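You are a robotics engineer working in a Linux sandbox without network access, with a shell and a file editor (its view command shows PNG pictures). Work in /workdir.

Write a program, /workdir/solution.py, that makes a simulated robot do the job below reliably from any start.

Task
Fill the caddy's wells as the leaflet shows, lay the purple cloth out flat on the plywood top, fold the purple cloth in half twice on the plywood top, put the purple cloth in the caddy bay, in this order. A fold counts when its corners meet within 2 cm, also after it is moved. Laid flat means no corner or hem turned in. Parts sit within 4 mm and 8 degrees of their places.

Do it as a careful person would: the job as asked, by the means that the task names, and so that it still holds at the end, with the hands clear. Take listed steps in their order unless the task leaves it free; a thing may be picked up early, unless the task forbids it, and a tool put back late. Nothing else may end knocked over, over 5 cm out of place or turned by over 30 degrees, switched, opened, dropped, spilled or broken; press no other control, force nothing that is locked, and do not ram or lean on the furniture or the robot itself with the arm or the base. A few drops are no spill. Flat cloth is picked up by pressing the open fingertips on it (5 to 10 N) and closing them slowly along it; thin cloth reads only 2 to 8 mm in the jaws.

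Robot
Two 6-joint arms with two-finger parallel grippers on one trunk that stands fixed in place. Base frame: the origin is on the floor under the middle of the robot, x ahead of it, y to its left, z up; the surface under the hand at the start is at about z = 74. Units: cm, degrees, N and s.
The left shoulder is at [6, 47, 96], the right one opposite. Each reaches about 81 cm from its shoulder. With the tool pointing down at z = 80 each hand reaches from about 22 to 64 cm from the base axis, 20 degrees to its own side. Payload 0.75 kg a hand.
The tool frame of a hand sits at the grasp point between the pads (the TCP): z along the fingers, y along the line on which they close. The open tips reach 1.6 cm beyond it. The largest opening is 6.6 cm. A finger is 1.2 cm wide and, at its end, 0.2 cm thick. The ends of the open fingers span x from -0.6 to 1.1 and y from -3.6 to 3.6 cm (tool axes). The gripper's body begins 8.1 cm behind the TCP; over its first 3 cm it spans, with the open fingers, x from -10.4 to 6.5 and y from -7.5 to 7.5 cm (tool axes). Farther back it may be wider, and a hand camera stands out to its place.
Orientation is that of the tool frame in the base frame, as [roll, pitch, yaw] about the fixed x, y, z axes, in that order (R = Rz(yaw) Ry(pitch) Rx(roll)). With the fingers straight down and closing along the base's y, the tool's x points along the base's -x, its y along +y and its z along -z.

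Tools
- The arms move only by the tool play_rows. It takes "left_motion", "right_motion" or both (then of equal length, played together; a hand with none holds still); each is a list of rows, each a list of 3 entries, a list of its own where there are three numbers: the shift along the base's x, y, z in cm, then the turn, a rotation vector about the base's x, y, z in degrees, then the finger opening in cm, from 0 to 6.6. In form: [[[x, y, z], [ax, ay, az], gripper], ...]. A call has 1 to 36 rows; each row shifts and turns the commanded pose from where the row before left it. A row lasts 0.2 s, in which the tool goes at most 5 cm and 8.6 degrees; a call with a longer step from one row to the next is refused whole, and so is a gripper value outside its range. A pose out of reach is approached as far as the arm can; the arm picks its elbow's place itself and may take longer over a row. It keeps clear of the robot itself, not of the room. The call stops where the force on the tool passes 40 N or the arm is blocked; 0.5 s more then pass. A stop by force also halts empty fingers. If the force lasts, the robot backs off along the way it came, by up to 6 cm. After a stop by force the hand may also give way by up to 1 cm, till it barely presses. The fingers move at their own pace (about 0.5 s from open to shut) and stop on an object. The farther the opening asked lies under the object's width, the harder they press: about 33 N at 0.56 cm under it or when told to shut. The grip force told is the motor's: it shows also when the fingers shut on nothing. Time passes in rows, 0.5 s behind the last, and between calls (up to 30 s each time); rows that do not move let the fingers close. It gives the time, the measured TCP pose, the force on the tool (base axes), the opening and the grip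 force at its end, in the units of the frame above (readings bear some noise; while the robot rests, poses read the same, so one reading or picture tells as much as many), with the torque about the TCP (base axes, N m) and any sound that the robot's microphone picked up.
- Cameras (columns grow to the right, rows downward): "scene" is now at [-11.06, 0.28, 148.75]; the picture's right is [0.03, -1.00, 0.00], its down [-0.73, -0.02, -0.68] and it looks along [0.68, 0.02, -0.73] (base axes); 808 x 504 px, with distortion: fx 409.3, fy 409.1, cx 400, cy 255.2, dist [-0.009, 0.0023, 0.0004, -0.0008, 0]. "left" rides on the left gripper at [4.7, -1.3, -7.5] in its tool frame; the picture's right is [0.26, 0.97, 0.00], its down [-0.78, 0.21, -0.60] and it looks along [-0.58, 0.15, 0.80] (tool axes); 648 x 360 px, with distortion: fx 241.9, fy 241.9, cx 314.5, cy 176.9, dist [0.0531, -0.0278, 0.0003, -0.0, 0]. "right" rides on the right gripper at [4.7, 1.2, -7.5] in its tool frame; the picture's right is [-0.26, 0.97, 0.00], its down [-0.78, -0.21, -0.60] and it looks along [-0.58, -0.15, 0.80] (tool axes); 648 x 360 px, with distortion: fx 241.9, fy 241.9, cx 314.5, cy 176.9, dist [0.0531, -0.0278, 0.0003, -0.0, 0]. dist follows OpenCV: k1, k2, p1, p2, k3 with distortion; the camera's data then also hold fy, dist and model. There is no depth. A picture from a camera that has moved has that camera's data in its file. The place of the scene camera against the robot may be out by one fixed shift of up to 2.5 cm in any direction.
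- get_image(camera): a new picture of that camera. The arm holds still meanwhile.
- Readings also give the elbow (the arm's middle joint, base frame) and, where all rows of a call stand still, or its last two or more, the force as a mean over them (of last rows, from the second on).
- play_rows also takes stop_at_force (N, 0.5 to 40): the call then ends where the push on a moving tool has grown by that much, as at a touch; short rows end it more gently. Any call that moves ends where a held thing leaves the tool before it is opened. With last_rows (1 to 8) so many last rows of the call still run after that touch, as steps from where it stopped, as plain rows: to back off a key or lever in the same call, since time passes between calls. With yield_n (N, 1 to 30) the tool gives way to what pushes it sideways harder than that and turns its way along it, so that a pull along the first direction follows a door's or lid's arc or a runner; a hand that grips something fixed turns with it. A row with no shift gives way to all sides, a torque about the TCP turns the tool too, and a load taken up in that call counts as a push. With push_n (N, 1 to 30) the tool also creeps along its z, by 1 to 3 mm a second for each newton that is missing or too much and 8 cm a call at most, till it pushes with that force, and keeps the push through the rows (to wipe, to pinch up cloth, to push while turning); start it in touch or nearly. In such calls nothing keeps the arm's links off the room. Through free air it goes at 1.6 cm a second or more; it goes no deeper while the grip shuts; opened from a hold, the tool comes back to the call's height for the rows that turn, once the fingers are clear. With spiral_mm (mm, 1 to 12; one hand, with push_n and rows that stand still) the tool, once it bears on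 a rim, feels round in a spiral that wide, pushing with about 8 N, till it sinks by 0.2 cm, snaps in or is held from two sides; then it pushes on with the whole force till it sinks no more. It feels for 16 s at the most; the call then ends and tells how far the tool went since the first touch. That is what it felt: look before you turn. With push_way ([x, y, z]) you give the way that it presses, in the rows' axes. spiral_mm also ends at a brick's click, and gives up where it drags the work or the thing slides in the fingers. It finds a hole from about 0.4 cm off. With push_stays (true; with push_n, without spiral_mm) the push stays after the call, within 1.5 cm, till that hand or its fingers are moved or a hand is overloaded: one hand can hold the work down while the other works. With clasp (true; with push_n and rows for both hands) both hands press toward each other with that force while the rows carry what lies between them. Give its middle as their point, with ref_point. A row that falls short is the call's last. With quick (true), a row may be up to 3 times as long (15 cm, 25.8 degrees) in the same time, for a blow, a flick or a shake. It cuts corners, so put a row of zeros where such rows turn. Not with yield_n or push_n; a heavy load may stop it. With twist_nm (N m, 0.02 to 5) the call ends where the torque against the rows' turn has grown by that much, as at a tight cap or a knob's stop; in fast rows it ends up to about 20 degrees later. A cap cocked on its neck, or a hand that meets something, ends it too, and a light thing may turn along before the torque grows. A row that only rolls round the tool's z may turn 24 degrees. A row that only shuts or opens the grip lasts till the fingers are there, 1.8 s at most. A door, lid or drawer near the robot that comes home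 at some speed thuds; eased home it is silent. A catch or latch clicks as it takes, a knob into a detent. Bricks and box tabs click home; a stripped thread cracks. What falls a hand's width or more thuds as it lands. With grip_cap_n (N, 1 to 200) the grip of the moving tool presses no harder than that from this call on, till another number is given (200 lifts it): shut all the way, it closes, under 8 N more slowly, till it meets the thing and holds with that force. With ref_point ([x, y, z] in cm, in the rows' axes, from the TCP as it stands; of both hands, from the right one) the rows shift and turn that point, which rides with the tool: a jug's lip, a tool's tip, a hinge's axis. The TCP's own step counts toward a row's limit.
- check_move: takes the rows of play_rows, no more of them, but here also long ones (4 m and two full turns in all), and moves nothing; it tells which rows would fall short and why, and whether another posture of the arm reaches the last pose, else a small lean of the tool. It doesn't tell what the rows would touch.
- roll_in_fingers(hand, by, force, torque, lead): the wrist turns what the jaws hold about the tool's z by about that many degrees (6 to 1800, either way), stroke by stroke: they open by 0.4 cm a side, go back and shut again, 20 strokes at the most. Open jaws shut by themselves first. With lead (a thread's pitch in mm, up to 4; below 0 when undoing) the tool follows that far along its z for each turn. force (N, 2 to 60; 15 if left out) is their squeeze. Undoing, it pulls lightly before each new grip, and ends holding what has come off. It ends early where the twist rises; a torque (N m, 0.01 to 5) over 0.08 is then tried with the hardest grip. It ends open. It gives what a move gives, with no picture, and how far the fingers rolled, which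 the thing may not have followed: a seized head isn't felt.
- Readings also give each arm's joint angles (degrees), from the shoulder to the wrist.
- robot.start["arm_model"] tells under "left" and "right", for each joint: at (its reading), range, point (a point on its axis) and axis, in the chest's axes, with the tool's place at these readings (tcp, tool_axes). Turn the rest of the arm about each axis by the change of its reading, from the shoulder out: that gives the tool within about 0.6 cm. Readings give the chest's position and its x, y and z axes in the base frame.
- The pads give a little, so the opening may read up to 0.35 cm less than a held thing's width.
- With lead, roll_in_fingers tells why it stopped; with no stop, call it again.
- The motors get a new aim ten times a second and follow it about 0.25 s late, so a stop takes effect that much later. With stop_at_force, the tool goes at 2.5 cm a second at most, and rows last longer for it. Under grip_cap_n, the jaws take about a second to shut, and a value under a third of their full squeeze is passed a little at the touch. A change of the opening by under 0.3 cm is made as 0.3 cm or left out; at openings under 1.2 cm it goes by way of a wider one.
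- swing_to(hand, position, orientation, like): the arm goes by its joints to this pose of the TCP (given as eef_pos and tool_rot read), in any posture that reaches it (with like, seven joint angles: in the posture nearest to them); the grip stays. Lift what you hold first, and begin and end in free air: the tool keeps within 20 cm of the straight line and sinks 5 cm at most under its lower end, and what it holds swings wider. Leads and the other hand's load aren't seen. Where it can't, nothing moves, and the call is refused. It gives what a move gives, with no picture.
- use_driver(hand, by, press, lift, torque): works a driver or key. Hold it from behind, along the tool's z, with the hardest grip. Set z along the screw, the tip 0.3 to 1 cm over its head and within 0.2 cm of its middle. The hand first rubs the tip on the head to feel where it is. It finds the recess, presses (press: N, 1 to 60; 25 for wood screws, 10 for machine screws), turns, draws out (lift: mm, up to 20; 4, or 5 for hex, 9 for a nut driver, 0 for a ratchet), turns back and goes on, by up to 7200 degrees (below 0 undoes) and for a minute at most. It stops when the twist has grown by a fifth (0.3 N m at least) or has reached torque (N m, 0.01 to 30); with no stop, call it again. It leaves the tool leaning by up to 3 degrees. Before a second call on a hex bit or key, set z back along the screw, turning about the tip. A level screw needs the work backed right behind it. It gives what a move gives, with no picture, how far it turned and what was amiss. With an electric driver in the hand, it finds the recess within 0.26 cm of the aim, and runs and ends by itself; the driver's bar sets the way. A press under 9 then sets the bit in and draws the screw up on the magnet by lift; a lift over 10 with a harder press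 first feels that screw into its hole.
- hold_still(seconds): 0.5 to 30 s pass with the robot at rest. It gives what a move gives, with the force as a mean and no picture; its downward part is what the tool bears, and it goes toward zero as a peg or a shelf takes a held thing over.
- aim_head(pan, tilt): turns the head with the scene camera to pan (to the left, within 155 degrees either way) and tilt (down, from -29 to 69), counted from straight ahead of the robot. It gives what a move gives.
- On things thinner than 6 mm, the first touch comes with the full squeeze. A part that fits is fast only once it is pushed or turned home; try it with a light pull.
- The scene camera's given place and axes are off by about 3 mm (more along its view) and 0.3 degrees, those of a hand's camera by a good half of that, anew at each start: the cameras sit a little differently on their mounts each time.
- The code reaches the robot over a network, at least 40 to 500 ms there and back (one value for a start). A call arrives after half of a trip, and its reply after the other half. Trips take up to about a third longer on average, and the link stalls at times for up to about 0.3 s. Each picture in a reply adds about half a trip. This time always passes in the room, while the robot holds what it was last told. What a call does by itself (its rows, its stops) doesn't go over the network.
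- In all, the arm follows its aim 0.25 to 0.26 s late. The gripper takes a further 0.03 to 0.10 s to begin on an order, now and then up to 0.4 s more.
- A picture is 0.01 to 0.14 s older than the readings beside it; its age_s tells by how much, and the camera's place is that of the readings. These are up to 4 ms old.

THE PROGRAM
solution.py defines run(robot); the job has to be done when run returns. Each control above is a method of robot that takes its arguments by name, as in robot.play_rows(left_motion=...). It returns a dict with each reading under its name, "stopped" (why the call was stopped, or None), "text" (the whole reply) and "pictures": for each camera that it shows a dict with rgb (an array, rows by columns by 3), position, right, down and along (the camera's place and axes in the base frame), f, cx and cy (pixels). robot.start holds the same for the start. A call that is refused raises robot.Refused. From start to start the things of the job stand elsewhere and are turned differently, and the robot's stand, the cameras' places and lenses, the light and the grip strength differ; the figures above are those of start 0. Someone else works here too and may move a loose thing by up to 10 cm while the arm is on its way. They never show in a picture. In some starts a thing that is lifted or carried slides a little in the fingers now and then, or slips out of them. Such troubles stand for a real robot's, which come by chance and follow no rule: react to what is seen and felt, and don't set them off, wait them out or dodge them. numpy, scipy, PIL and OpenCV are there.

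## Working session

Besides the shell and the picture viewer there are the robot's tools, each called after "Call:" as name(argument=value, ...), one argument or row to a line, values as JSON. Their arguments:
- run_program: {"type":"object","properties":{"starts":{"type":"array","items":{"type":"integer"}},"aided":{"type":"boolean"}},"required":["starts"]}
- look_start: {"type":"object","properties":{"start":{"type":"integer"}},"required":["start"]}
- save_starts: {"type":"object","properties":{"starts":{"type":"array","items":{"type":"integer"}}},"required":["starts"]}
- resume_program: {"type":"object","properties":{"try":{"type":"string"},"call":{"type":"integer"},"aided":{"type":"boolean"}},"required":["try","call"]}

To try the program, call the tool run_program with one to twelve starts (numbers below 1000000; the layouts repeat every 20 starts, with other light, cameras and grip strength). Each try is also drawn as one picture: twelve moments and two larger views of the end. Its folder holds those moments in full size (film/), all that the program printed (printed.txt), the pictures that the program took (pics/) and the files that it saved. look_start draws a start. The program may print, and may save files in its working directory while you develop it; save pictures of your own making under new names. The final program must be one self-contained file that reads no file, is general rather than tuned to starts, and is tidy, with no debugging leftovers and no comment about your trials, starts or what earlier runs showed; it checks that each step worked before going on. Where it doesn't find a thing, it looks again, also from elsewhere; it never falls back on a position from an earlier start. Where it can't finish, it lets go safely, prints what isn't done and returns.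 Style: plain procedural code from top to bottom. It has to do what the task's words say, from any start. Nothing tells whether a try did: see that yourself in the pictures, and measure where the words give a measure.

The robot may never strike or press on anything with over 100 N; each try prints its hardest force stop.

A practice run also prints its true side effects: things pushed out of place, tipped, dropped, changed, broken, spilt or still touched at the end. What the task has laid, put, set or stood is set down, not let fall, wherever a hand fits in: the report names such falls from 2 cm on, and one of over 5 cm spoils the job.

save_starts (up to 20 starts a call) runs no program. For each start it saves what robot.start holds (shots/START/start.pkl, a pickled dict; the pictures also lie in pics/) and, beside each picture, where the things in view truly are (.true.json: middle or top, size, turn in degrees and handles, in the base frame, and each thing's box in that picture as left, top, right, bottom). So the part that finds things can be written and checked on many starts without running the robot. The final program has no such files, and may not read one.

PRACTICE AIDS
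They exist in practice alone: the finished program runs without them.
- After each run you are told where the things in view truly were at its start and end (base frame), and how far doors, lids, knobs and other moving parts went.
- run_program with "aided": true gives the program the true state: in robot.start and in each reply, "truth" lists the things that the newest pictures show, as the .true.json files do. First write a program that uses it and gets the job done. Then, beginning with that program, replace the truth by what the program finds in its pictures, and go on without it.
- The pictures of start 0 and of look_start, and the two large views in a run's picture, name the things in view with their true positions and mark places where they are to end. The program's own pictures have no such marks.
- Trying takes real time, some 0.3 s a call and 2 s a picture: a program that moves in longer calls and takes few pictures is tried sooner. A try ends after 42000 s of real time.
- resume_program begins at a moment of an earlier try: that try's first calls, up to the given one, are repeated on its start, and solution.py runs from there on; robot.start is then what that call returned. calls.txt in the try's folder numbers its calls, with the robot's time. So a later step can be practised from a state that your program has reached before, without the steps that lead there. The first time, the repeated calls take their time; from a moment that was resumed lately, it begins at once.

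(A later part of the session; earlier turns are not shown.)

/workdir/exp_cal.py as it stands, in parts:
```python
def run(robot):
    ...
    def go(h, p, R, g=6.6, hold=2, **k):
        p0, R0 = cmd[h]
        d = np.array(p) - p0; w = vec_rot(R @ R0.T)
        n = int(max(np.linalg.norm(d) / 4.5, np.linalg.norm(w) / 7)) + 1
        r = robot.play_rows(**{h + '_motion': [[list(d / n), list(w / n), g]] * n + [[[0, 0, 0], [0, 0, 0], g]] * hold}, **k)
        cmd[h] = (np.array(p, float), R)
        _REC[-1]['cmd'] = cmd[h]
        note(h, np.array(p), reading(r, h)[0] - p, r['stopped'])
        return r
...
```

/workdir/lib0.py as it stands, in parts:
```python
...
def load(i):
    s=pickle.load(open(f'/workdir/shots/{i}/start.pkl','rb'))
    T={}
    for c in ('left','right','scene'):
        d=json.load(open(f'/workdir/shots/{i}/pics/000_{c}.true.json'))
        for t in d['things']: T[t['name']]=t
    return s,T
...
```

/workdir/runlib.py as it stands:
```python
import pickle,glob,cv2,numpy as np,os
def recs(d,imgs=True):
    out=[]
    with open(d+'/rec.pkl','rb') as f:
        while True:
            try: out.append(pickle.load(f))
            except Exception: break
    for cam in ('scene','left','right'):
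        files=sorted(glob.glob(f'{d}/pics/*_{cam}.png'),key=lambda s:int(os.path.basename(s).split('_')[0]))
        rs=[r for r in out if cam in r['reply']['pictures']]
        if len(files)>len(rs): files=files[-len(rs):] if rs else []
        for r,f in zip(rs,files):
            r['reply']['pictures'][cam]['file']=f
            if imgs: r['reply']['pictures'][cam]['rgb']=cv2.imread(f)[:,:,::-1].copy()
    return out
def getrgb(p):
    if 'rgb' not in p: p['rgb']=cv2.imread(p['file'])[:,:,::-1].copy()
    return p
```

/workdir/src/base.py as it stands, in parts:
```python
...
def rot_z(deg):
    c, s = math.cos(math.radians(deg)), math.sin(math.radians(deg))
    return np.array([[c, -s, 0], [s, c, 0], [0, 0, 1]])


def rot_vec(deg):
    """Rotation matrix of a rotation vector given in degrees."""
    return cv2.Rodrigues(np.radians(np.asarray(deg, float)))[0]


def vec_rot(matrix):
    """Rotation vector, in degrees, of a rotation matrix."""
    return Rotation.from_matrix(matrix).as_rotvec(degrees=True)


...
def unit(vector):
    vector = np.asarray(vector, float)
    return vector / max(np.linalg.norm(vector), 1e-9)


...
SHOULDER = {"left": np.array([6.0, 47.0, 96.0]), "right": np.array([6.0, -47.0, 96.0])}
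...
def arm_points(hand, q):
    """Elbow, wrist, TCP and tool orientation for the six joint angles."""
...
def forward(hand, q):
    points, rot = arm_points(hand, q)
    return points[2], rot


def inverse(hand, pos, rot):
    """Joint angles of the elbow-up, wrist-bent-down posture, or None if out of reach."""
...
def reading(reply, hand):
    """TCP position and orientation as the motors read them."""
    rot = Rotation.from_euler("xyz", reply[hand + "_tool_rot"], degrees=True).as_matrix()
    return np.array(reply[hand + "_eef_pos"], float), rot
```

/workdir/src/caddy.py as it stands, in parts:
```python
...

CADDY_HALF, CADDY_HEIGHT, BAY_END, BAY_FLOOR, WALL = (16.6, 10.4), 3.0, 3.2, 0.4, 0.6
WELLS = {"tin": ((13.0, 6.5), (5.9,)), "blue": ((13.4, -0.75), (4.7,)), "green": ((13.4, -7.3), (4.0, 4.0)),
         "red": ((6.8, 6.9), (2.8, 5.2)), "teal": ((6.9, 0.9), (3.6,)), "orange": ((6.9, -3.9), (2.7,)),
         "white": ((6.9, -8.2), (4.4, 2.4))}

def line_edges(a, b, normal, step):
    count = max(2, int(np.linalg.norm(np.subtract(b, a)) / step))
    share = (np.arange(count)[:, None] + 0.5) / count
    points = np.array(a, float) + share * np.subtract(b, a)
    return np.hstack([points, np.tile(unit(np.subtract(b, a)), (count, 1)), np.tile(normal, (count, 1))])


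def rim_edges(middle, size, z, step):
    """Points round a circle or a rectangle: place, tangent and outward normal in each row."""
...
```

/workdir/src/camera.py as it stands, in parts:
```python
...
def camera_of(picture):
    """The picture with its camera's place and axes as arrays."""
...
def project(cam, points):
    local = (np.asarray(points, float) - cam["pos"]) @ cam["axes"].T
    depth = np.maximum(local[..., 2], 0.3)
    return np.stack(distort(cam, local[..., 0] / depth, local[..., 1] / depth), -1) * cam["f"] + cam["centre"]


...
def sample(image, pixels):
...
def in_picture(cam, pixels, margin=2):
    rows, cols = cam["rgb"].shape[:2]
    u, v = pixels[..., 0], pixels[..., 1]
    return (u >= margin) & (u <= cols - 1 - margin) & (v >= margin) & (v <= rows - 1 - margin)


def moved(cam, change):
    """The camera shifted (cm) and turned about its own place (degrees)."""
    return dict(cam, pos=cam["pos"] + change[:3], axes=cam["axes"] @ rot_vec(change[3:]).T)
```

View /workdir/tmp/a.png

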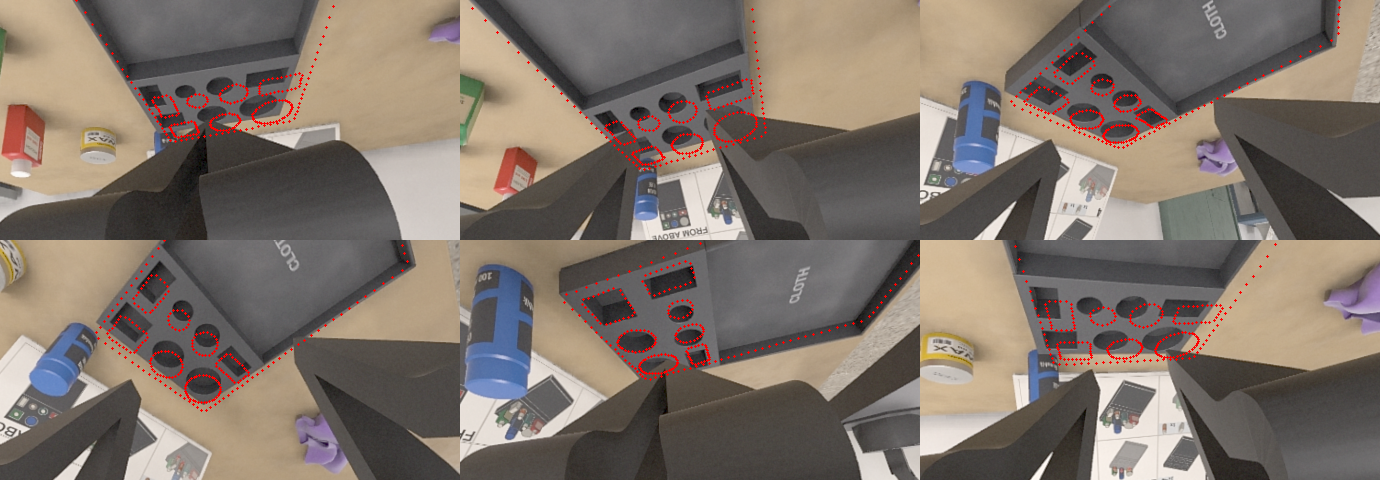

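```bash
cd /workdir; cat >> src/camera.py <<'E'


FINGER_SHAPES = ([(0.0, -0.2, 1.75), (1.3, -0.2, 1.75), (0.0, 0.3, 1.75), (1.3, 0.3, 1.75), (2.5, 0.2, -4.0),
                  (2.5, 2.2, -4.0), (-0.5, -0.1, -4.0), (-0.5, 2.2, -4.0)],
                 [(2.5, 0.2, -3.9), (2.5, 2.6, -3.9), (-0.5, -0.1, -3.9), (-0.5, 2.6, -3.9), (3.1, 0.2, -4.9),
                  (3.1, 2.8, -4.9), (2.9, 0.2, -6.3), (2.9, 2.8, -6.3), (-1.5, -0.1, -7.5), (-1.5, 2.8, -7.5)])


def blot(mask, cam, corners, grow=0):
    """Mark in mask what the convex body with these corners covers."""
    corners = np.asarray(corners, float)
    depth = (corners - cam["pos"]) @ cam["axes"][2]
    if depth.max() < 0.3:
        return
    hull = cv2.convexHull(np.clip(project(cam, corners), -3000, 3000).round().astype(np.int32))
    cv2.fillConvexPoly(mask, hull, 1)
    if grow:
        cv2.polylines(mask, [hull], True, 1, 2 * grow)


def finger_mask(cam, pos, rot, opening):
    mask = np.zeros(cam["rgb"].shape[:2], np.uint8)
    for side in (-1, 1):
        for shape in FINGER_SHAPES:
            corners = (np.array(shape) + [0, opening / 2, 0]) * [1, side, 1]
            blot(mask, cam, pos + corners @ rot.T, 3)
    return mask


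def visible(cam, pixels):
    """Which pixels lie in the picture and are not hidden."""
    seen = in_picture(cam, pixels, 3)
    if "hidden" in cam:
        u, v = np.where(seen[..., None], pixels, 0).round().astype(int).T
        seen &= cam["hidden"][v, u].T == 0
    return seen


def edge_pixels(cam, edges):
    """Pixels of model edge points, and their normals in the picture."""
    pixels = project(cam, edges[:, :3])
    along = project(cam, edges[:, :3] + 0.02 * edges[:, 3:6]) - pixels
    normal = np.stack([along[:, 1], -along[:, 0]], 1) / np.maximum(np.linalg.norm(along, axis=1), 1e-9)[:, None]
    outward = project(cam, edges[:, :3] + 0.02 * edges[:, 6:9]) - pixels
    return pixels, normal * np.sign(np.sum(normal * outward, 1))[:, None]


def profiles(image, pixels, normals, reach):
    """The image's values across each edge point, in half-pixel steps, averaged a little along the edge."""
    steps = np.arange(-reach - 1, reach + 1.01, 0.5)
    line = pixels[:, None] + normals[:, None] * steps[:, None]
    side = normals[:, None, ::-1] * [1, -1]
    return steps[2:-2], sum(sample(image, line + k * side) for k in (-1, 0, 1)) / 3


def best_peak(steps, strength):
    """Place and height of the strongest inner peak of each row, nearer peaks preferred."""
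    inner = strength[:, 1:-1]
    peaks = np.where((inner >= strength[:, :-2]) & (inner >= strength[:, 2:]), inner, 0)
    best = np.argmax(peaks * (1 - 0.5 * (steps[1:-1] / steps[-1]) ** 2), 1)
    rows = np.arange(len(best))
    before, top, after = strength[rows, best], strength[rows, best + 1], strength[rows, best + 2]
    fine = np.clip(0.5 * (after - before) / np.maximum(2 * top - before - after, 1e-6), -0.5, 0.5)
    return steps[best + 1] + 0.5 * fine, peaks[rows, best]


def solve_edges(pixels_of, values, goal, normals, weights, information, middle, scale):
    """Robust Gauss-Newton: bring the model's pixels onto the found edges, under a Gaussian prior."""
    for _ in range(3):
        now = pixels_of(values)
        miss = np.sum((goal - now) * normals, 1)
        slopes = np.stack([np.sum((pixels_of(values + 1e-3 * e) - now) * normals, 1) / 1e-3
                           for e in np.eye(len(values))], 1)
        trust = weights / (1 + (miss / scale) ** 2) ** 2
        gained = slopes.T @ (slopes * trust[:, None])
        values = values + np.linalg.solve(gained + information,
                                          slopes.T @ (trust * miss) + information @ (middle - values))
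    return values, gained, miss
E
cat >> src/caddy.py <<'E'


def caddy_edges(caddy, eye, step=0.45):
    """The caddy's edges as seen from eye, with normals that point to the brighter side."""
    turn = rot_z(caddy["yaw"])
    local_eye = turn.T @ (eye - caddy["pos"])
    parts = [rim_edges(middle, size, CADDY_HEIGHT, step) for middle, size in WELLS.values()]
    top = rim_edges((0, 0), 2 * np.array(CADDY_HALF), CADDY_HEIGHT, 1.6 * step)
    facing = np.sum((local_eye - top[:, :3]) * top[:, 6:9], 1) > 0
    foot = top[facing] - [0, 0, CADDY_HEIGHT, 0, 0, 0, 0, 0, 0]
    brow = top[facing & (top[:, 0] > BAY_END)] * [1, 1, 1, 1, 1, 1, -1, -1, -1]
    inner = CADDY_HALF[1] - WALL - 0.3
    parts += [top[~facing], foot, brow,
              line_edges((BAY_END, -inner, CADDY_HEIGHT), (BAY_END, inner, CADDY_HEIGHT), (1, 0, 0), step)]
    edges = np.vstack(parts).reshape(-1, 3, 3) @ turn.T
    edges[:, 0] += caddy["pos"]
    firmness = np.ones(len(edges))
    start = sum(len(part) for part in parts[:-3])
    firmness[start:start + len(foot)] = 0.15
    return edges.reshape(-1, 9), firmness


def grey_of(cam):
    return cv2.GaussianBlur(cam["rgb"].astype(np.float32).mean(2), (0, 0), 0.6)


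def edge_field(cam, blur):
    """Brightness gradients, flattened so that weak and strong edges count alike."""
    level = cv2.GaussianBlur(np.log(grey_of(cam) + 8), (0, 0), blur)
    field = np.dstack([cv2.Sobel(level, cv2.CV_32F, 1, 0), cv2.Sobel(level, cv2.CV_32F, 0, 1)]) * (blur / 8)
    field /= np.linalg.norm(field, axis=2, keepdims=True) + 0.05
    if "hidden" in cam:
        field[cam["hidden"] > 0] = 0
    field[[0, -1]] = 0
    field[:, [0, -1]] = 0
    return field


def coarse_turn(cam, caddy, span):
    """The camera turned, by up to span degrees, to where the caddy's edges match best."""
    edges, _ = caddy_edges(caddy, cam["pos"], 0.9)
    _, normals = edge_pixels(cam, edges)
    field = edge_field(cam, 2.2)
    local = (edges[:, :3] - cam["pos"]) @ cam["axes"].T
    near = local[:, 2] > 0.45 * np.linalg.norm(local, axis=1)
    grid = np.arange(-span, span + 0.01, 0.75)
    turns = np.array([(a, b, c) for a in grid for b in grid for c in (-2.5, 0, 2.5)])
    turned = np.einsum("kij,nj->kni", Rotation.from_rotvec(turns, degrees=True).as_matrix(), local[near])
    pixels = project(dict(cam, pos=np.zeros(3), axes=np.eye(3)), turned)
    score = np.sum(sample(field, pixels) * normals[near], (1, 2)) * (1 - 0.1 * np.sum(turns ** 2, 1) / span ** 2)
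    return dict(cam, axes=rot_vec(turns[np.argmax(score)]) @ cam["axes"])


def fit_caddy(cam, caddy, prior, reaches=(7, 5, 3, 2, 2), start=None):
    """The change of the camera that lays the caddy's model on the picture.

    Gives the change, its information matrix, the number of edge points that agree and their share."""
    grey = grey_of(cam)
    change = np.zeros(6)
    if start is not None:
        change = np.r_[start["pos"] - cam["pos"], vec_rot(start["axes"].T @ cam["axes"])]
    for reach in reaches:
        now = moved(cam, change)
        edges, firmness = caddy_edges(caddy, now["pos"])
        pixels, normals = edge_pixels(now, edges)
        use = visible(cam, pixels) & ((edges[:, :3] - now["pos"]) @ now["axes"][2] > 3)
        if use.sum() < 20:
            return change, np.zeros((6, 6)), 0, 0.0
        steps, values = profiles(grey, pixels[use], normals[use], reach)
        rise = values[:, 4:] - values[:, :-4]
        offset, height = best_peak(steps, rise)
        contrast = height / (values.min(1) + 10)
        weights = firmness[use] * np.clip((contrast - 0.04) / 0.15, 0, 1)
        goal = pixels[use] + normals[use] * offset[:, None]
        change, gained, miss = solve_edges(lambda c: project(moved(cam, c), edges[use, :3]), change, goal,
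                                           normals[use], weights, prior, np.zeros(6), 0.45 * reach)
    agree = (np.abs(miss) < 0.8) & (contrast > 0.06)
    fit_caddy.last = (edges[use], goal, normals[use], weights, miss)  # DEV
    return change, gained, int(agree.sum()), float(agree.mean())
E
cat > t3.py <<'E'
exec(open('src/base.py').read()+open('src/camera.py').read()+open('src/caddy.py').read())
from runlib import *
import time
data=[]
for s in (0,2,6,7,13):
    R=recs(f'runs/004_start{s}',False)
    bay=[t for r in R for t in r['reply'].get('truth',[]) if t['name']=='caddy bay'][0]['top']
    caddy=dict(pos=np.array([bay[0]+6.4,bay[1],74.]),yaw=0)
    for r in R:
        if 'right_eef_pos' in r['reply']: last=r['reply'];lr=r
        for h in ('left','right'):
            if h in r['reply']['pictures'] and r['name']!='start':
                cam=camera_of(getrgb(r['reply']['pictures'][h]));p,Rt=reading(last,h)
                cam['hidden']=finger_mask(cam,p,Rt,last[h+'_opening'])
                data.append(dict(s=s,h=h,cam=cam,p=p,R=Rt,caddy=caddy,rep=last,cmd=lr.get('cmd')))
prior=np.diag([1/1.5**2]*3+[1/4.**2]*3)
t=time.time()
for d in data:
    d['fit']=fit_caddy(d['cam'],d['caddy'],prior,start=coarse_turn(d['cam'],d['caddy'],7.5))
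    d['last']=fit_caddy.last
print((time.time()-t)/len(data))
good=[d for d in data if d['fit'][2]>200 and d['fit'][3]>0.45]
print(len(good),len(data))
for it in range(6):
    for name,(m,sz) in list(WELLS.items()):
        A=[];b=[];W=[]
        for d in good:
            E,goal,n,w,miss=d['last'];cam=moved(d['cam'],d['fit'][0])
            loc=E[:,:3]-d['caddy']['pos']
            sel=(np.abs(loc[:,0]-m[0])<sz[0]/2+0.01)&(np.abs(loc[:,1]-m[1])<sz[-1]/2+0.01)&(loc[:,2]>2)
            if not sel.any(): continue
            e=E[sel];p0=project(cam,e[:,:3])
            dirs=[np.tile([1.,0,0],(len(e),1)),np.tile([0,1.,0],(len(e),1))]+([e[:,6:9]/2] if len(sz)==1 else [e[:,6:9]*[.5,0,0],e[:,6:9]*[0,.5,0]])
            A.append(np.stack([np.sum((project(cam,e[:,:3]+1e-3*v)-p0)*n[sel],1)/1e-3 for v in dirs],1));b.append(miss[sel]);W.append(w[sel]/(1+miss[sel]**2/2)**2)
        A=np.vstack(A);b=np.concatenate(b);W=np.concatenate(W)
        x=np.linalg.solve(A.T@(A*W[:,None]),A.T@(W*b))
        WELLS[name]=(tuple(np.add(m,x[:2])),tuple(np.add(sz,x[2:])))
    for d in good:
        d['fit']=fit_caddy(d['cam'],d['caddy'],prior,(3,2,2),start=moved(d['cam'],d['fit'][0]));d['last']=fit_caddy.last
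    if it in (3,5): print({k:(np.round(m,2).tolist(),np.round(s,2).tolist()) for k,(m,s) in WELLS.items()},np.mean([d['fit'][3] for d in good]))
out=[]
for d in good[20:26]:
    cam=moved(d['cam'],d['fit'][0]);im=(255*(cam['rgb'][:,:,::-1]/255.)**0.55).astype(np.uint8).copy()
    im[cam['hidden']>0,1]//=2
    E,goal,n,w,miss=d['last']
    for u,mm,ww in zip(project(cam,E[:,:3]),miss,w): im[int(round(u[1])),int(round(u[0]))]=(0,255,0) if abs(mm)<0.8 and ww>0 else (0,0,255)
    out.append(im[:240,100:560])
cv2.imwrite('tmp/a.png',np.vstack([np.hstack(out[:3]),np.hstack(out[3:])]))
for d in good: d['cam']={k:v for k,v in d['cam'].items() if k not in('rgb','hidden')}; d.pop('last')
pickle.dump(good,open('tmp/good.pkl','wb'))
E
python3 t3.py
```

```text
0.09475484475856874
87 205
{'tin': ([12.9, 6.46], [5.79]), 'blue': ([13.29, -0.8], [4.67]), 'green': ([13.26, -7.24], [3.97, 4.03]), 'red': ([6.67, 6.85], [2.82, 5.27]), 'teal': ([6.85, 0.8], [3.58]), 'orange': ([6.84, -3.83], [2.67]), 'white': ([6.84, -8.15], [4.41, 2.43])} 0.8735310429807767
{'tin': ([12.86, 6.44], [5.78]), 'blue': ([13.25, -0.81], [4.66]), 'green': ([13.22, -7.24], [3.96, 4.03]), 'red': ([6.64, 6.84], [2.81, 5.27]), 'teal': ([6.82, 0.79], [3.58]), 'orange': ([6.82, -3.83], [2.66]), 'white': ([6.81, -8.14], [4.4, 2.43])} 0.885317227284743
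```

View /workdir/tmp/a.png

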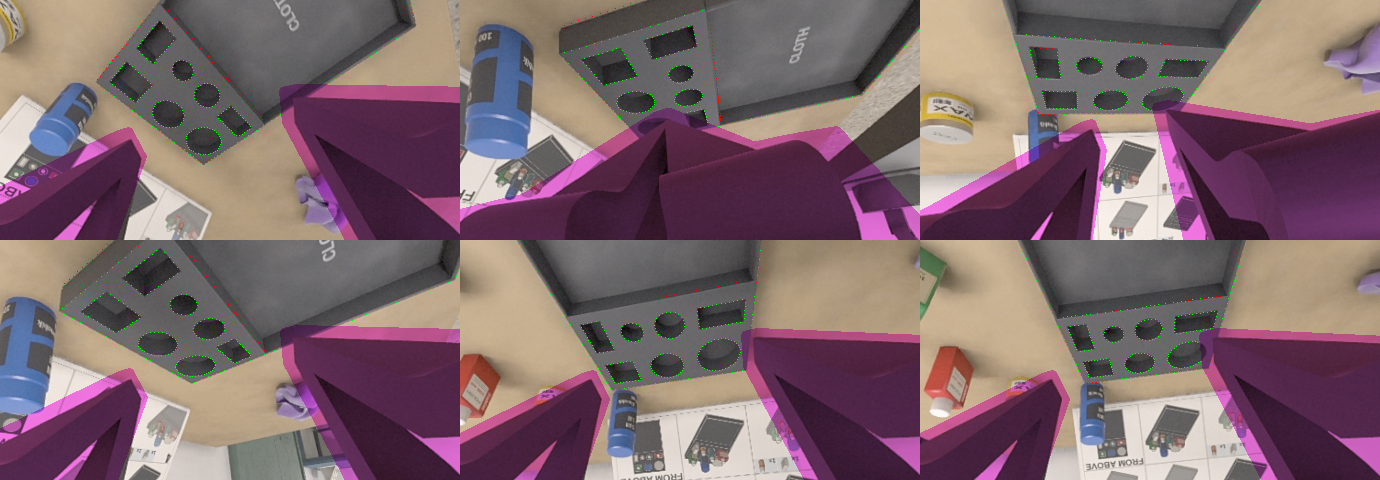

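```bash
cd /workdir; cat > t4.py <<'E'
src=open('t3.py').read().split('for it in range(6)')[0]
exec(src)
good=[d for d in data if d['fit'][2]>130 and d['fit'][3]>0.45]
for it in range(5):
    idx={};k=0
    for name,(m,sz) in WELLS.items(): idx[name]=k;k+=2+len(sz)
    N=k+2;H=np.eye(N)*1e-3;g=np.zeros(N)
    for d in good:
        E,goal,n,w,miss=d['last'];cam=moved(d['cam'],d['fit'][0]);loc=E[:,:3]-d['caddy']['pos'];p0=project(cam,E[:,:3])
        miss=np.sum((goal-p0)*n,1)
        A=np.zeros((len(E),N));dv=lambda v:np.sum((project(cam,E[:,:3]+1e-3*v)-p0)*n,1)/1e-3
        dx,dy=dv(np.array([1.,0,0])),dv(np.array([0,1.,0]))
        for name,(m,sz) in WELLS.items():
            sel=(np.abs(loc[:,0]-m[0])<sz[0]/2+0.01)&(np.abs(loc[:,1]-m[1])<sz[-1]/2+0.01)&(loc[:,2]>2);j=idx[name]
            A[sel,j]=dx[sel];A[sel,j+1]=dy[sel]
            if len(sz)==1: A[sel,j+2]=((dx*E[:,6]+dy*E[:,7])/2)[sel]
            else: A[sel,j+2]=(dx*E[:,6]/2)[sel];A[sel,j+3]=(dy*E[:,7]/2)[sel]
        sel=(np.abs(loc[:,0]-BAY_END)<1e-6)&(np.abs(loc[:,1])<10);A[sel,k]=dx[sel]
        sel=(np.abs(np.abs(loc[:,0])-16.6)<1e-6)|(np.abs(np.abs(loc[:,1])-10.4)<1e-6);sel&=loc[:,2]<1;A[sel,k+1]=1
        B=np.stack([np.sum((project(moved(cam,1e-3*e),E[:,:3])-p0)*n,1)/1e-3 for e in np.eye(6)],1)
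        W=w/(1+miss**2/1.5)**2
        Bi=np.linalg.inv(B.T@(B*W[:,None])+prior*0.1);AB=A.T@(B*W[:,None])
        H+=A.T@(A*W[:,None])-AB@Bi@AB.T;g+=A.T@(W*miss)-AB@Bi@(B.T@(W*miss))
    x=np.linalg.solve(H,g)
    for name,(m,sz) in list(WELLS.items()):
        j=idx[name];WELLS[name]=(tuple(np.add(m,x[j:j+2])),tuple(np.add(sz,x[j+2:j+2+len(sz)])))
    BAY_END+=x[k]
    for d in good:
        d['fit']=fit_caddy(d['cam'],d['caddy'],prior*0.1,(3,2,2),start=moved(d['cam'],d['fit'][0]));d['last']=fit_caddy.last
    if it>=3: print({k:(np.round(m,2).tolist(),np.round(s,2).tolist()) for k,(m,s) in WELLS.items()},BAY_END,x[k+1],np.mean([d['fit'][3] for d in good]))
print(len(good),np.mean([np.sqrt(np.median(d['last'][4]**2)) for d in good]))
for d in good: d['cam']={k:v for k,v in d['cam'].items() if k not in('rgb','hidden')}; d.pop('last')
pickle.dump(good,open('tmp/good.pkl','wb'))
E
python3 t4.py
cat > t5.py <<'E'
exec(open('src/base.py').read()+open('src/camera.py').read())
import pickle
good=pickle.load(open('tmp/good.pkl','rb'))
np.set_printoptions(precision=2,suppress=True,linewidth=200)
for d in good:
    c=d['fit'][0];dR=rot_vec(c[3:])
    d['tp']=d['cam']['pos']+c[:3]+dR@(d['p']-d['cam']['pos']);d['tR']=dR@d['R'];d['q']=inverse(d['h'],d['p'],d['R'])
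    d['tq']=inverse(d['h'],d['tp'],d['tR'])
for d in good:
    if d['s']==6 and d['h']=='right': print(d['h'][0],d['q'].round(0),'dp',d['tp']-d['p'],'dR(tool)',d['R'].T@vec_rot(d['tR']@d['R'].T),'dq',d['tq']-d['q'] if d['tq'] is not None else None,'cmd-q',(inverse(d['h'],*d['cmd'])-d['q']).round(1))
pickle.dump(good,open('tmp/good2.pkl','wb'))
E
python3 t5.py
```

```text
0.06685877776727443
87 205
{'tin': ([12.82, 6.42], [5.77]), 'blue': ([13.22, -0.81], [4.65]), 'green': ([13.2, -7.23], [3.94, 4.02]), 'red': ([6.62, 6.81], [2.79, 5.25]), 'teal': ([6.82, 0.79], [3.58]), 'orange': ([6.82, -3.83], [2.67]), 'white': ([6.82, -8.14], [4.38, 2.43])} 3.408470820257513 -0.32592563188098406 0.9665071241075326
{'tin': ([12.82, 6.42], [5.77]), 'blue': ([13.22, -0.81], [4.65]), 'green': ([13.2, -7.23], [3.94, 4.02]), 'red': ([6.62, 6.81], [2.79, 5.25]), 'teal': ([6.82, 0.79], [3.58]), 'orange': ([6.82, -3.83], [2.67]), 'white': ([6.82, -8.14], [4.38, 2.43])} 3.4096526071433817 -0.32726390701841596 0.9666031008445639
161 0.13810315304684492Traceback (most recent call last):
  File "/workdir/t5.py", line 10, in <module>
    if d['s']==6 and d['h']=='right': print(d['h'][0],d['q'].round(0),'dp',d['tp']-d['p'],'dR(tool)',d['R'].T@vec_rot(d['tR']@d['R'].T),'dq',d['tq']-d['q'] if d['tq'] is not None else None,'cmd-q',(inverse(d['h'],*d['cmd'])-d['q']).round(1))
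                                                                                                                                                                                                      ~~~~~~~^^^^^^^^^^^^^^^^^^
TypeError: Value after * must be an iterable, not NoneType
```

```bash
cd /workdir; python3 - <<'E'
import re
s=open('src/caddy.py').read()
a=s.index('CADDY_HALF, CADDY_HEIGHT');b=s.index('def line_edges')
s=s[:a]+'''CADDY_HALF, CADDY_HEIGHT, BAY_END, BAY_FLOOR, WALL = (16.6, 10.4), 3.0, 3.4, 0.4, 0.6
WELLS = {"tin": ((12.81, 6.42), (5.78,)), "blue": ((13.21, -0.81), (4.67,)), "green": ((13.2, -7.23), (3.97, 4.0)),
         "red": ((6.61, 6.81), (2.8, 5.22)), "teal": ((6.81, 0.79), (3.58,)), "orange": ((6.81, -3.83), (2.68,)),
         "white": ((6.81, -8.14), (4.39, 2.41))}


'''+s[b:]
open('src/caddy.py','w').write(s)
E
cat > t5.py <<'E'
exec(open('src/base.py').read()+open('src/camera.py').read())
import pickle
good=pickle.load(open('tmp/good.pkl','rb'))
np.set_printoptions(precision=2,suppress=True,linewidth=200)
for d in good:
    c=d['fit'][0];dR=rot_vec(c[3:])
    d['tp']=d['cam']['pos']+c[:3]+dR@(d['p']-d['cam']['pos']);d['tR']=dR@d['R'];d['q']=inverse(d['h'],d['p'],d['R'])
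    d['tq']=inverse(d['h'],d['tp'],d['tR'])
for d in good:
    if d['s']==6 and d['h']=='right': print(d['q'].round(0).astype(int),'dp',d['tp']-d['p'],'dR',(d['R'].T@vec_rot(d['tR']@d['R'].T)).round(1),'dq',(d['tq']-d['q']).round(1) if d['tq'] is not None else None)
pickle.dump(good,open('tmp/good2.pkl','wb'))
for s in (0,2,6,7,13):
  for h in ('left','right'):
    D=[d for d in good if d['s']==s and d['h']==h and d['tq'] is not None]
    dq=np.array([d['tq']-d['q'] for d in D]);dp=np.array([d['tp']-d['p'] for d in D])
    print(s,h,len(D),'dq',np.median(dq,0),'sd',1.48*np.median(np.abs(dq-np.median(dq,0)),0),'dp',dp.mean(0))
E
python3 t5.py
```

```text
[  9 -11 138  49  31 -77] dp [ 0.13 -0.72  0.54] dR [ 0.7 -1.4  6.2] dq [-1.9 -1.2  0.6  2.   0.5  3.2]
[31 43 41 -1 96 64] dp [ 0.24 -0.05  0.49] dR [-1.2  3.1  3.9] dq [-1.4  1.2 -3.1  3.4  2.1  2.9]
[ 14  17 100  28  58 -83] dp [ 0.22 -0.35  0.61] dR [ 0.6 -2.4  5.4] dq [-1.4 -0.8  0.7  2.8 -0.2  2.7]
[ 54   2 108 -25  58  67] dp [-0.5   0.03  0.18] dR [-1.   1.8  5.4] dq [-0.4 -0.7  0.   2.7  0.3  3.3]
[ 13 -13 138  39  28 -60] dp [ 0.03 -0.61  0.58] dR [ 0.5 -1.3  6.3] dq [-1.5 -1.4  0.6  1.9  0.3  3.7]
[ 44  10 106 -24  44  51] dp [-0.38 -0.26  0.21] dR [-1.5  0.9  5.8] dq [-0.8 -1.2  1.   2.9 -0.7  2.9]
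[ 22  21  75   9  81 -62] dp [-0.04 -0.22  0.5 ] dR [-0.5 -3.   4.6] dq [-1.4 -1.   1.1  3.  -0.7  2.7]
[ 29  24  67   2  85 -19] dp [-0.18 -0.15  0.45] dR [-2.3 -1.7  4.4] dq [-1.2 -1.2  1.3  2.8 -0.8  2.9]
[ 40  24  83 -10  60  35] dp [-0.27 -0.1   0.37] dR [-2.1  0.8  5.4] dq [-0.8 -1.1  0.9  2.8 -0.6  3.1]
[ 53  -3 118 -28  46  58] dp [-0.53 -0.12  0.21] dR [-1.2  1.3  5.7] dq [-0.4 -1.1  0.4  2.8  0.   3.2]
[ 53   0 122 -36  39  68] dp [-0.53 -0.23  0.17] dR [-0.9  1.3  5.9] dq [-0.4 -1.2  0.6  3.1 -0.1  2.9]
[  6   6 115  35  48 -79] dp [ 0.22 -0.52  0.55] dR [ 0.5 -2.1  5.8] dq [-1.6 -0.8  0.6  2.7 -0.1  2.6]
[35 30 67 -9 76 51] dp [-0.23 -0.03  0.28] dR [-1.9  1.7  4.7] dq [-0.9 -0.9  0.8  2.7 -0.6  3.2]
[33 12 91 -3 62 11] dp [-0.25 -0.16  0.38] dR [-2.4 -0.3  5.3] dq [-1.1 -1.2  1.   2.9 -0.7  2.9]
[ 33  37  56  -4  93 -54] dp [-0.06 -0.1   0.38] dR [-1.4 -2.7  3.9] dq [-1.2 -0.8  0.6  2.9 -0.4  2.9]
[ 43  24  89 -19  61  72] dp [-0.38 -0.01  0.15] dR [-1.1  2.   5.2] dq [-0.7 -0.9  0.7  2.6 -0.5  3.3]
[ 15  10  88  10  78 -67] dp [ 0.03 -0.13  0.54] dR [-0.4 -2.7  4.7] dq [-1.4 -0.6  0.2  2.7 -0.1  2.8]
[ 22  18  79   8  77 -46] dp [-0.03 -0.22  0.51] dR [-1.4 -2.5  4.7] dq [-1.5 -0.9  0.7  3.  -0.4  2.6]
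[38 32 70 -3 75 35] dp [-0.23 -0.02  0.42] dR [-2.5  0.9  4.7] dq [-0.9 -1.1  1.1  2.7 -0.7  3.1]
[  1   8 114  45  51 -91] dp [ 0.29 -0.64  0.61] dR [ 1.  -2.   5.7] dq [-1.6 -0.7  0.5  2.5  0.1  3. ]
0 left 11 dq [-1.18  0.11 -0.66  2.2   1.38 -3.85] sd [0.1  0.42 0.57 0.1  0.43 0.16] dp [0.34 0.45 0.26]
0 right 17 dq [-0.98  0.86 -1.4   1.27  1.86 -0.48] sd [0.11 0.25 0.37 0.36 0.25 0.34] dp [ 0.29 -0.3   0.04]
2 left 12 dq [ 1.62 -0.25  0.67 -3.81 -0.84 -2.14] sd [0.49 0.37 0.24 0.24 0.65 0.38] dp [-0.34 -0.31  0.06]
2 right 24 dq [ 0.51 -0.31 -0.1  -1.39 -0.73 -1.82] sd [0.1  0.18 0.28 0.21 0.17 0.33] dp [0.07 0.31 0.43]
6 left 12 dq [-0.17  0.15 -0.57  0.87 -0.03  1.49] sd [0.07 0.13 0.29 0.17 0.2  0.18] dp [ 0.08 -0.17  0.23]
6 right 20 dq [-1.19 -0.99  0.66  2.78 -0.29  2.93] sd [0.48 0.28 0.3  0.13 0.49 0.31] dp [-0.12 -0.23  0.41]
7 left 12 dq [ 1.38 -1.01  1.44 -0.96 -3.6  -0.33] sd [0.18 0.49 0.7  0.23 0.55 0.25] dp [-0.55 -0.96  0.4 ]
7 right 21 dq [ 0.66 -1.39  1.6   1.01 -3.33 -0.16] sd [0.19 0.2  0.68 0.31 0.67 0.27] dp [-0.34  0.81  0.39]
13 left 10 dq [ 0.87 -0.7   1.46 -2.88 -1.22  1.02] sd [0.19 0.18 0.21 0.28 0.2  0.5 ] dp [-0.27  0.07 -0.12]
13 right 22 dq [-0.55 -0.9   0.48  1.91 -0.89  0.99] sd [0.38 0.17 0.33 0.26 0.4  0.5 ] dp [0.05 0.16 0.56]
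```

```bash
cd /workdir; cat > t6.py <<'E'
exec(open('src/base.py').read()+open('src/camera.py').read())
import pickle
good=pickle.load(open('tmp/good2.pkl','rb'))
np.set_printoptions(precision=2,suppress=True,linewidth=200)
from runlib import recs
# previous joint motion sign
for s in (0,2,6,7,13):
    R=recs(f'runs/004_start{s}',False);prev={};mv={}
    for r in R:
        if 'right_eef_pos' in r['reply']:
            for h in ('left','right'):
                q=inverse(h,*reading(r['reply'],h))
                if h in prev and np.abs(q-prev[h]).max()>1: mv[h]=q-prev[h]
                prev[h]=q
                for d in good:
                    if d['s']==s and d['h']==h and d['rep']['t']==r['reply']['t']: d['mv']=mv.get(h,np.zeros(6))
groups=dict(off=(6,3.),base=(3,1.),baserot=(2,.5),cam=(3,.12),camrot=(3,.15),flex=(3,.7),link=(3,.2),gain=(6,.01),back=(6,.3),tool=(3,.3),toolrot=(2,1.))
def model(d,P):
    h=d['h'];q=d['q'];pts,R0=arm_points(h,q);sh=SHOULDER[h]
    rad=unit((pts[1]-sh)*[1,1,0]);e,w,t=(pts-sh)@rad
    dq=P['off']+P['gain']*(q-[30,20,90,0,60,0])+P['back']*np.tanh(d['mv']/2)
    dq=dq+np.array([0,P['flex'][0]*(0.3*e+0.4*w+0.3*t-38)/20,P['flex'][1]*(0.5*w+0.5*t-e-30)/20,0,P['flex'][2]*(t-w)/20,0])
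    pts,R=arm_points(h,q+dq)
    p=pts[2]+P['link'][0]*unit(pts[0]-sh)+P['link'][1]*unit(pts[1]-pts[0])+P['link'][2]*R[:,2]+R@P['tool']
    R=R@rot_vec([*P['toolrot'],0])
    B=rot_vec([*P['baserot'],0]);p=sh+B@(p-sh)+P['base'];R=B@R
    cp=p+R@(d['R'].T@(d['cam']['pos']-d['p'])+P['cam']);dR=R@rot_vec(P['camrot'])@d['R'].T
    return np.r_[cp-d['cam']['pos'],vec_rot(dR)]
def fit(D,use):
    sig=np.concatenate([[groups[g][1]]*groups[g][0] for g in use])
    def unpack(x):
        P={g:np.zeros(n) for g,(n,_) in groups.items()};k=0
        for g in use: P[g]=x[k:k+groups[g][0]];k+=groups[g][0]
        return P
    Ls=[np.linalg.cholesky(np.linalg.inv(np.linalg.inv(d['fit'][1]+1e-3*np.eye(6))*1.0+np.diag([.03]*3+[.06]*3)**2)).T for d in D]
    f=lambda x:np.concatenate([L@(model(d,unpack(x))-d['fit'][0]) for d,L in zip(D,Ls)]+[x/sig])
    r=least_squares(f,np.zeros(len(sig)),loss='soft_l1',max_nfev=15);P=unpack(r.x)
    res=[]
    for d in D:
        e=model(d,P)-d['fit'][0];tgt=d['caddy']['pos']+[10,0,3]
        res.append(np.r_[e[:3]+np.cross(np.radians(e[3:]),tgt-d['cam']['pos']),e[3:]])
    return P,np.array(res),r.cost
if __name__=='__main__':
  for use in (['off'],['off','base'],['off','base','cam','camrot'],['off','base','cam','camrot','flex'],['off','base','cam','camrot','back'],['off','base','cam','camrot','gain'],['off','base','cam','camrot','link','baserot'],['off','base','cam','camrot','tool','toolrot'],['off','base','cam','camrot','flex','back'],list(groups)):
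    RR=[];C=0;PP=[]
    for s in (0,2,6,7,13):
        D=[d for d in good if d['s']==s and d['h']=='right' and d['fit'][2]>200]
        P,res,c=fit(D,use);RR.append(res);C+=c;PP.append(P)
    RR=np.vstack(RR);print(use[4:] or use,'rms',np.sqrt((RR**2).mean(0)).round(3).tolist(),round(C))
    if len(use)==6 and 'back' in use:
        for P in PP: print('   ',{g:P[g].round(2).tolist() for g in use})
E
python3 t6.py
```

```text
['off'] rms [0.117, 0.161, 0.142, 0.211, 0.31, 0.154] 622
['off', 'base'] rms [0.068, 0.082, 0.069, 0.275, 0.259, 0.151] 348
['off', 'base', 'cam', 'camrot'] rms [0.039, 0.042, 0.05, 0.211, 0.246, 0.099] 188
['flex'] rms [0.035, 0.043, 0.042, 0.203, 0.243, 0.094] 173
['back'] rms [0.037, 0.039, 0.048, 0.199, 0.231, 0.099] 175
['gain'] rms [0.312, 0.274, 0.258, 1.219, 0.784, 1.115] 2261
['link', 'baserot'] rms [0.029, 0.025, 0.031, 0.118, 0.172, 0.077] 99
['tool', 'toolrot'] rms [0.04, 0.042, 0.05, 0.211, 0.249, 0.097] 181
['flex', 'back'] rms [0.034, 0.04, 0.042, 0.193, 0.235, 0.095] 168
    {'off': [-0.31, -0.03, 0.02, 1.09, 1.6, 0.44], 'base': [0.63, 0.02, 0.11], 'cam': [-0.08, 0.03, 0.05], 'camrot': [-0.1, -0.28, -0.0], 'flex': [-0.01, -0.24, -0.04], 'back': [0.01, -0.0, -0.02, 0.02, -0.01, -0.04]}
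    {'off': [0.75, -0.41, 0.19, -1.81, -0.85, -1.23], 'base': [-0.04, -0.05, -0.03], 'cam': [-0.21, -0.0, -0.05], 'camrot': [-0.12, 0.06, -0.01], 'flex': [0.04, -0.21, -0.15], 'back': [0.01, -0.01, -0.01, 0.02, 0.01, -0.02]}
    {'off': [-0.91, 0.13, 0.09, 2.53, -0.82, 2.74], 'base': [-0.26, -0.12, 0.33], 'cam': [0.13, 0.0, -0.25], 'camrot': [-0.12, -0.07, 0.48], 'flex': [-0.04, -0.12, -0.18], 'back': [-0.04, -0.01, -0.01, -0.04, -0.01, -0.05]}
    {'off': [-0.26, 0.09, 0.1, 1.09, -3.16, -1.19], 'base': [-0.93, 0.04, 0.26], 'cam': [-0.07, 0.01, -0.12], 'camrot': [-0.0, -0.01, 0.17], 'flex': [0.0, -0.19, -0.22], 'back': [0.02, -0.0, 0.02, 0.02, 0.05, 0.02]}
    {'off': [-0.24, 0.04, -0.4, 1.34, -0.98, 1.49], 'base': [-0.17, -0.2, 0.03], 'cam': [0.1, 0.08, -0.34], 'camrot': [-0.33, -0.13, -0.0], 'flex': [-0.03, -0.34, -0.25], 'back': [-0.02, 0.02, 0.05, -0.0, 0.08, -0.01]}
['camrot', 'flex', 'link', 'gain', 'back', 'tool', 'toolrot'] rms [0.233, 0.208, 0.222, 1.093, 0.498, 1.017] 1752
```

```bash
cd /workdir; cat > t7.py <<'E'
exec(open('t6.py').read().split("if __name__")[0].replace("r=least_squares(f,np.zeros(len(sig)),loss='soft_l1',max_nfev=15)","r=least_squares(f,np.zeros(len(sig)),loss='soft_l1',max_nfev=15,x_scale=sig)"))
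B=['off','base','cam','camrot']
for use in (B+['link'],B+['baserot'],B+['gain'],B+['link','baserot','flex'],B+['link','baserot','gain']):
    RR=[];C=0;PP=[]
    for s in (0,2,6,7,13):
        D=[d for d in good if d['s']==s and d['h']=='right' and d['fit'][2]>200]
        P,res,c=fit(D,use);RR.append(res);C+=c;PP.append(P)
    RR=np.vstack(RR);print(use[4:] or use,'rms',np.sqrt((RR**2).mean(0)).round(3).tolist(),round(C))
    if 'flex' in use:
        for P in PP: print('   ',{g:P[g].round(2).tolist() for g in use})
for s in (0,2,6,7,13):
    R=recs(f'runs/004_start{s}',False);cmd={h:reading(R[0]['reply'],h) for h in('left','right')};A=[];Bm=[]
    for r in R:
        if r['name']=='play_rows':
            h='left' if 'left_motion' in r['args'] else 'right';rows=r['args'][h+'_motion'];p,Rt=cmd[h];pts=[]
            for d,w,g in rows:
                p=p+d;Rt=rot_vec(w)@Rt;pts.append(inverse(h,p,Rt))
            cmd[h]=(p,Rt)
            if h=='right' and len(pts)>4 and all(x is not None for x in pts[-4:]): A.append(inverse(h,*reading(r['reply'],h))-pts[-1]);Bm.append(pts[-3]-pts[-4])
    A=np.array(A);Bm=np.array(Bm)
    print(s,'+',np.array([np.median(A[Bm[:,j]>1,j]) for j in range(6)]),'-',np.array([np.median(A[Bm[:,j]<-1,j]) for j in range(6)]),'sd',np.array([np.std(A[Bm[:,j]>1,j]) for j in range(6)]))
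E
python3 t7.py
```

```text
['link'] rms [0.037, 0.041, 0.047, 0.215, 0.242, 0.097] 171
['baserot'] rms [0.03, 0.025, 0.036, 0.116, 0.171, 0.075] 107
['gain'] rms [0.037, 0.036, 0.042, 0.213, 0.224, 0.102] 163
['link', 'baserot', 'flex'] rms [0.029, 0.025, 0.028, 0.122, 0.163, 0.074] 91
    {'off': [-0.21, 0.08, -0.08, 0.95, 1.52, 0.53], 'base': [0.59, -0.12, 0.37], 'cam': [-0.04, 0.06, 0.05], 'camrot': [0.01, -0.41, -0.01], 'link': [0.02, 0.05, 0.15], 'baserot': [0.14, 0.31], 'flex': [-0.05, -0.0, -0.13]}
    {'off': [0.77, -0.46, 0.06, -1.94, -0.89, -1.34], 'base': [-0.06, -0.17, 0.18], 'cam': [-0.16, 0.07, 0.02], 'camrot': [0.21, -0.09, -0.01], 'link': [0.02, 0.03, 0.06], 'baserot': [0.16, 0.61], 'flex': [0.02, -0.03, -0.01]}
    {'off': [-0.89, -0.03, 0.17, 2.41, -0.78, 3.19], 'base': [-0.44, -0.25, 0.4], 'cam': [0.11, -0.01, -0.01], 'camrot': [0.03, -0.08, 0.01], 'link': [0.11, 0.16, -0.04], 'baserot': [0.24, 0.22], 'flex': [-0.01, 0.17, -0.17]}
    {'off': [-0.31, 0.0, -0.11, 0.9, -3.05, -1.07], 'base': [-1.18, -0.17, 0.37], 'cam': [-0.05, 0.03, 0.01], 'camrot': [0.12, -0.1, -0.01], 'link': [0.12, 0.18, 0.02], 'baserot': [0.04, 0.45], 'flex': [-0.03, 0.18, -0.41]}
    {'off': [-0.38, -0.36, -0.37, 1.12, -0.93, 1.3], 'base': [-0.42, -0.25, 0.19], 'cam': [0.08, 0.13, -0.05], 'camrot': [-0.07, -0.21, -0.01], 'link': [-0.01, 0.26, -0.16], 'baserot': [0.32, 0.68], 'flex': [0.24, -0.02, -0.08]}
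['link', 'baserot', 'gain'] rms [0.025, 0.023, 0.025, 0.124, 0.156, 0.071] 85
0 + [ 0.21 -0.42 -0.03 -0.52 -0.09 -0.2 ] - [-0.15  0.69  0.46 -0.32 -0.02 -0.35] sd [0.31 0.61 0.31 0.98 0.66 0.35]
2 + [ 0.24 -0.32  0.1  -0.11  0.2   0.11] - [ 0.03  0.6   0.88 -0.49  0.37  0.18] sd [0.16 0.61 0.51 0.54 0.83 0.36]
6 + [ 0.12 -0.37  0.58  0.63 -0.34  0.31] - [ 0.17  0.73  1.25 -0.02 -0.46  0.04] sd [0.23 0.37 0.52 0.55 0.41 0.39]
7 + [-0.34 -0.52  0.16  0.58 -0.38 -0.02] - [-0.4   0.35  1.09 -0.03  0.03 -0.6 ] sd [0.55 0.43 0.44 1.02 0.92 0.63]
13 + [-0.07  0.03 -0.09 -0.02 -0.15 -0.07] - [-0.09  1.22  0.59 -0.08  0.04 -0.31] sd [0.27 0.29 0.35 0.81 0.59 0.27]
```

```bash
cd /workdir; cat > t8.py <<'E'
exec(open('src/base.py').read())
from runlib import *
np.set_printoptions(precision=2,suppress=True,linewidth=200)
def jac(h,q):
    p,R=forward(h,q);J=[]
    for e in np.eye(6):
        p2,R2=forward(h,q+1e-3*e);J.append(np.r_[(p2-p)/100,np.radians(vec_rot(R2@R.T))]/np.radians(1e-3))
    return np.array(J).T
for s in (0,):
    R=recs(f'runs/004_start{s}',False);cmd={h:reading(R[0]['reply'],h) for h in('left','right')};last=R[0]['reply'];k=0
    for r in R:
        if r['name']=='play_rows':
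            h='left' if 'left_motion' in r['args'] else 'right';rows=r['args'][h+'_motion'];p,Rt=cmd[h];pts=[];p2,R2=reading(last,h)
            for d,w,g in rows:
                p=p+d;Rt=rot_vec(w)@Rt;pts.append(inverse(h,p,Rt));p2=p2+d;R2=rot_vec(w)@R2
            cmd[h]=(p,Rt);q=inverse(h,*reading(r['reply'],h))
            if h=='right' and k<14:
                k+=1;tau=jac(h,q).T@np.r_[r['reply'][h+'_contact_force'],r['reply'][h+'_ft_torque']]
                print('dir',np.sign((pts[-3]-pts[-4]).round()).astype(int),'pers',(q-pts[-1]).round(1),'reanch',(q-inverse(h,p2,R2)).round(1),'tau',tau.round(1))
        if 'right_eef_pos' in r['reply']: last=r['reply']
E
python3 t8.py
```

```text
dir [-1  1 -1  0  1 -1] pers [-0.3 -0.2 -0.1  0.7  0.8 -0.4] reanch [-0.3 -0.3 -0.1  0.6  0.7 -0.3] tau [0.2 0.6 3.  0.  1.2 0. ]
dir [ 1  1 -1 -1 -1  1] pers [-0.3 -0.7  1.   0.5 -0.2 -0.6] reanch [-0.2 -0.1  0.8 -0.5  0.1 -0. ] tau [-0.   0.9  3.4  0.2  2.   0. ]
dir [-1  1 -1  1 -1 -1] pers [-0.4 -0.4  0.8  1.   0.2 -1.1] reanch [-0.2  0.  -0.   0.7  0.1 -0.5] tau [ 0.7  0.6  3.2 -0.1  2.  -0. ]
dir [-1  1  1  1 -1 -1] pers [-0.3 -0.4 -0.4  1.3  1.1 -1.3] reanch [ 0.2 -0.1 -1.1  0.1  0.5  0.3] tau [-0.3 -2.2 -2.1  0.1 -0.4 -0.1]
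dir [ 1  1 -1 -1  1  1] pers [-0.1 -0.2  0.6  0.7 -0.2 -0.5] reanch [ 0.1  0.3  0.8 -0.2 -0.3  0.2] tau [-0.2  1.4  4.4  0.   2.6  0. ]
dir [ 1  1 -1 -1  1  1] pers [ 0.5  0.2  0.4 -0.8 -0.  -0.1] reanch [ 0.3  1.8 -2.8 -1.   2.1 -0.6] tau [-1.6  2.4  5.   0.1  4.7 -0.1]
dir [-1  0 -1  1  1 -1] pers [-0.4  1.1 -0.   1.   0.1 -0.4] reanch [-0.5  2.2 -2.3  0.7  2.2  0.1] tau [ 0.2  1.7  1.3 -0.1  0.1  0. ]
dir [ 1 -1  1 -1 -1  1] pers [-0.1  1.1 -0.2  0.7 -0.1 -0.3] reanch [ 0.7  0.5 -1.2 -1.1  1.4  1.1] tau [-0.4  0.1 -4.1 -0.  -2.8  0. ]
dir [-1  1 -1  1  1 -1] pers [-0.1 -0.5  1.2  0.4 -0.7 -0.1] reanch [-0.1 -1.9  2.3 -0.1 -1.3 -0. ] tau [-0.   2.1  5.  -0.2  3.5  0. ]
dir [ 1 -1 -1 -1  1  1] pers [ 0.3  1.5  0.6 -0.3 -0.5 -0.1] reanch [ 0.3  2.2 -0.9 -0.6  0.5 -0.3] tau [ 0.1  3.3  1.6  0.5 -0.4  0. ]
dir [-1  1 -1  1  1  1] pers [ 0.5  0.3  0.1 -1.4  0.2  0.2] reanch [ 0.6 -1.6  0.3 -1.9  0.4  1. ] tau [-0.1  2.2  5.3  0.   4.1 -0. ]
dir [ 1 -1  1 -1 -1 -1] pers [ 0.2  1.4  0.1 -0.5 -0.2  0.4] reanch [-0.4  1.3 -0.5  1.2  0.1 -0.6] tau [ 1.4 -0.1 -4.8 -0.1 -3.6  0.1]
dir [-1  1 -1  0  1 -1] pers [-0.5  0.3 -0.2  1.3  0.5 -0.4] reanch [-0.9  1.1 -4.   2.2  4.4 -0.3] tau [ 0.1  1.5  4.9 -0.1  3.6  0. ]
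dir [ 0 -1  1  0 -1  1] pers [-0.3  1.1  0.1  1.  -0.  -1.2] reanch [ 0.4  1.3 -0.6 -1.2  0.6  0.6] tau [-0.   0.1 -4.4  0.  -2.9 -0. ]
```

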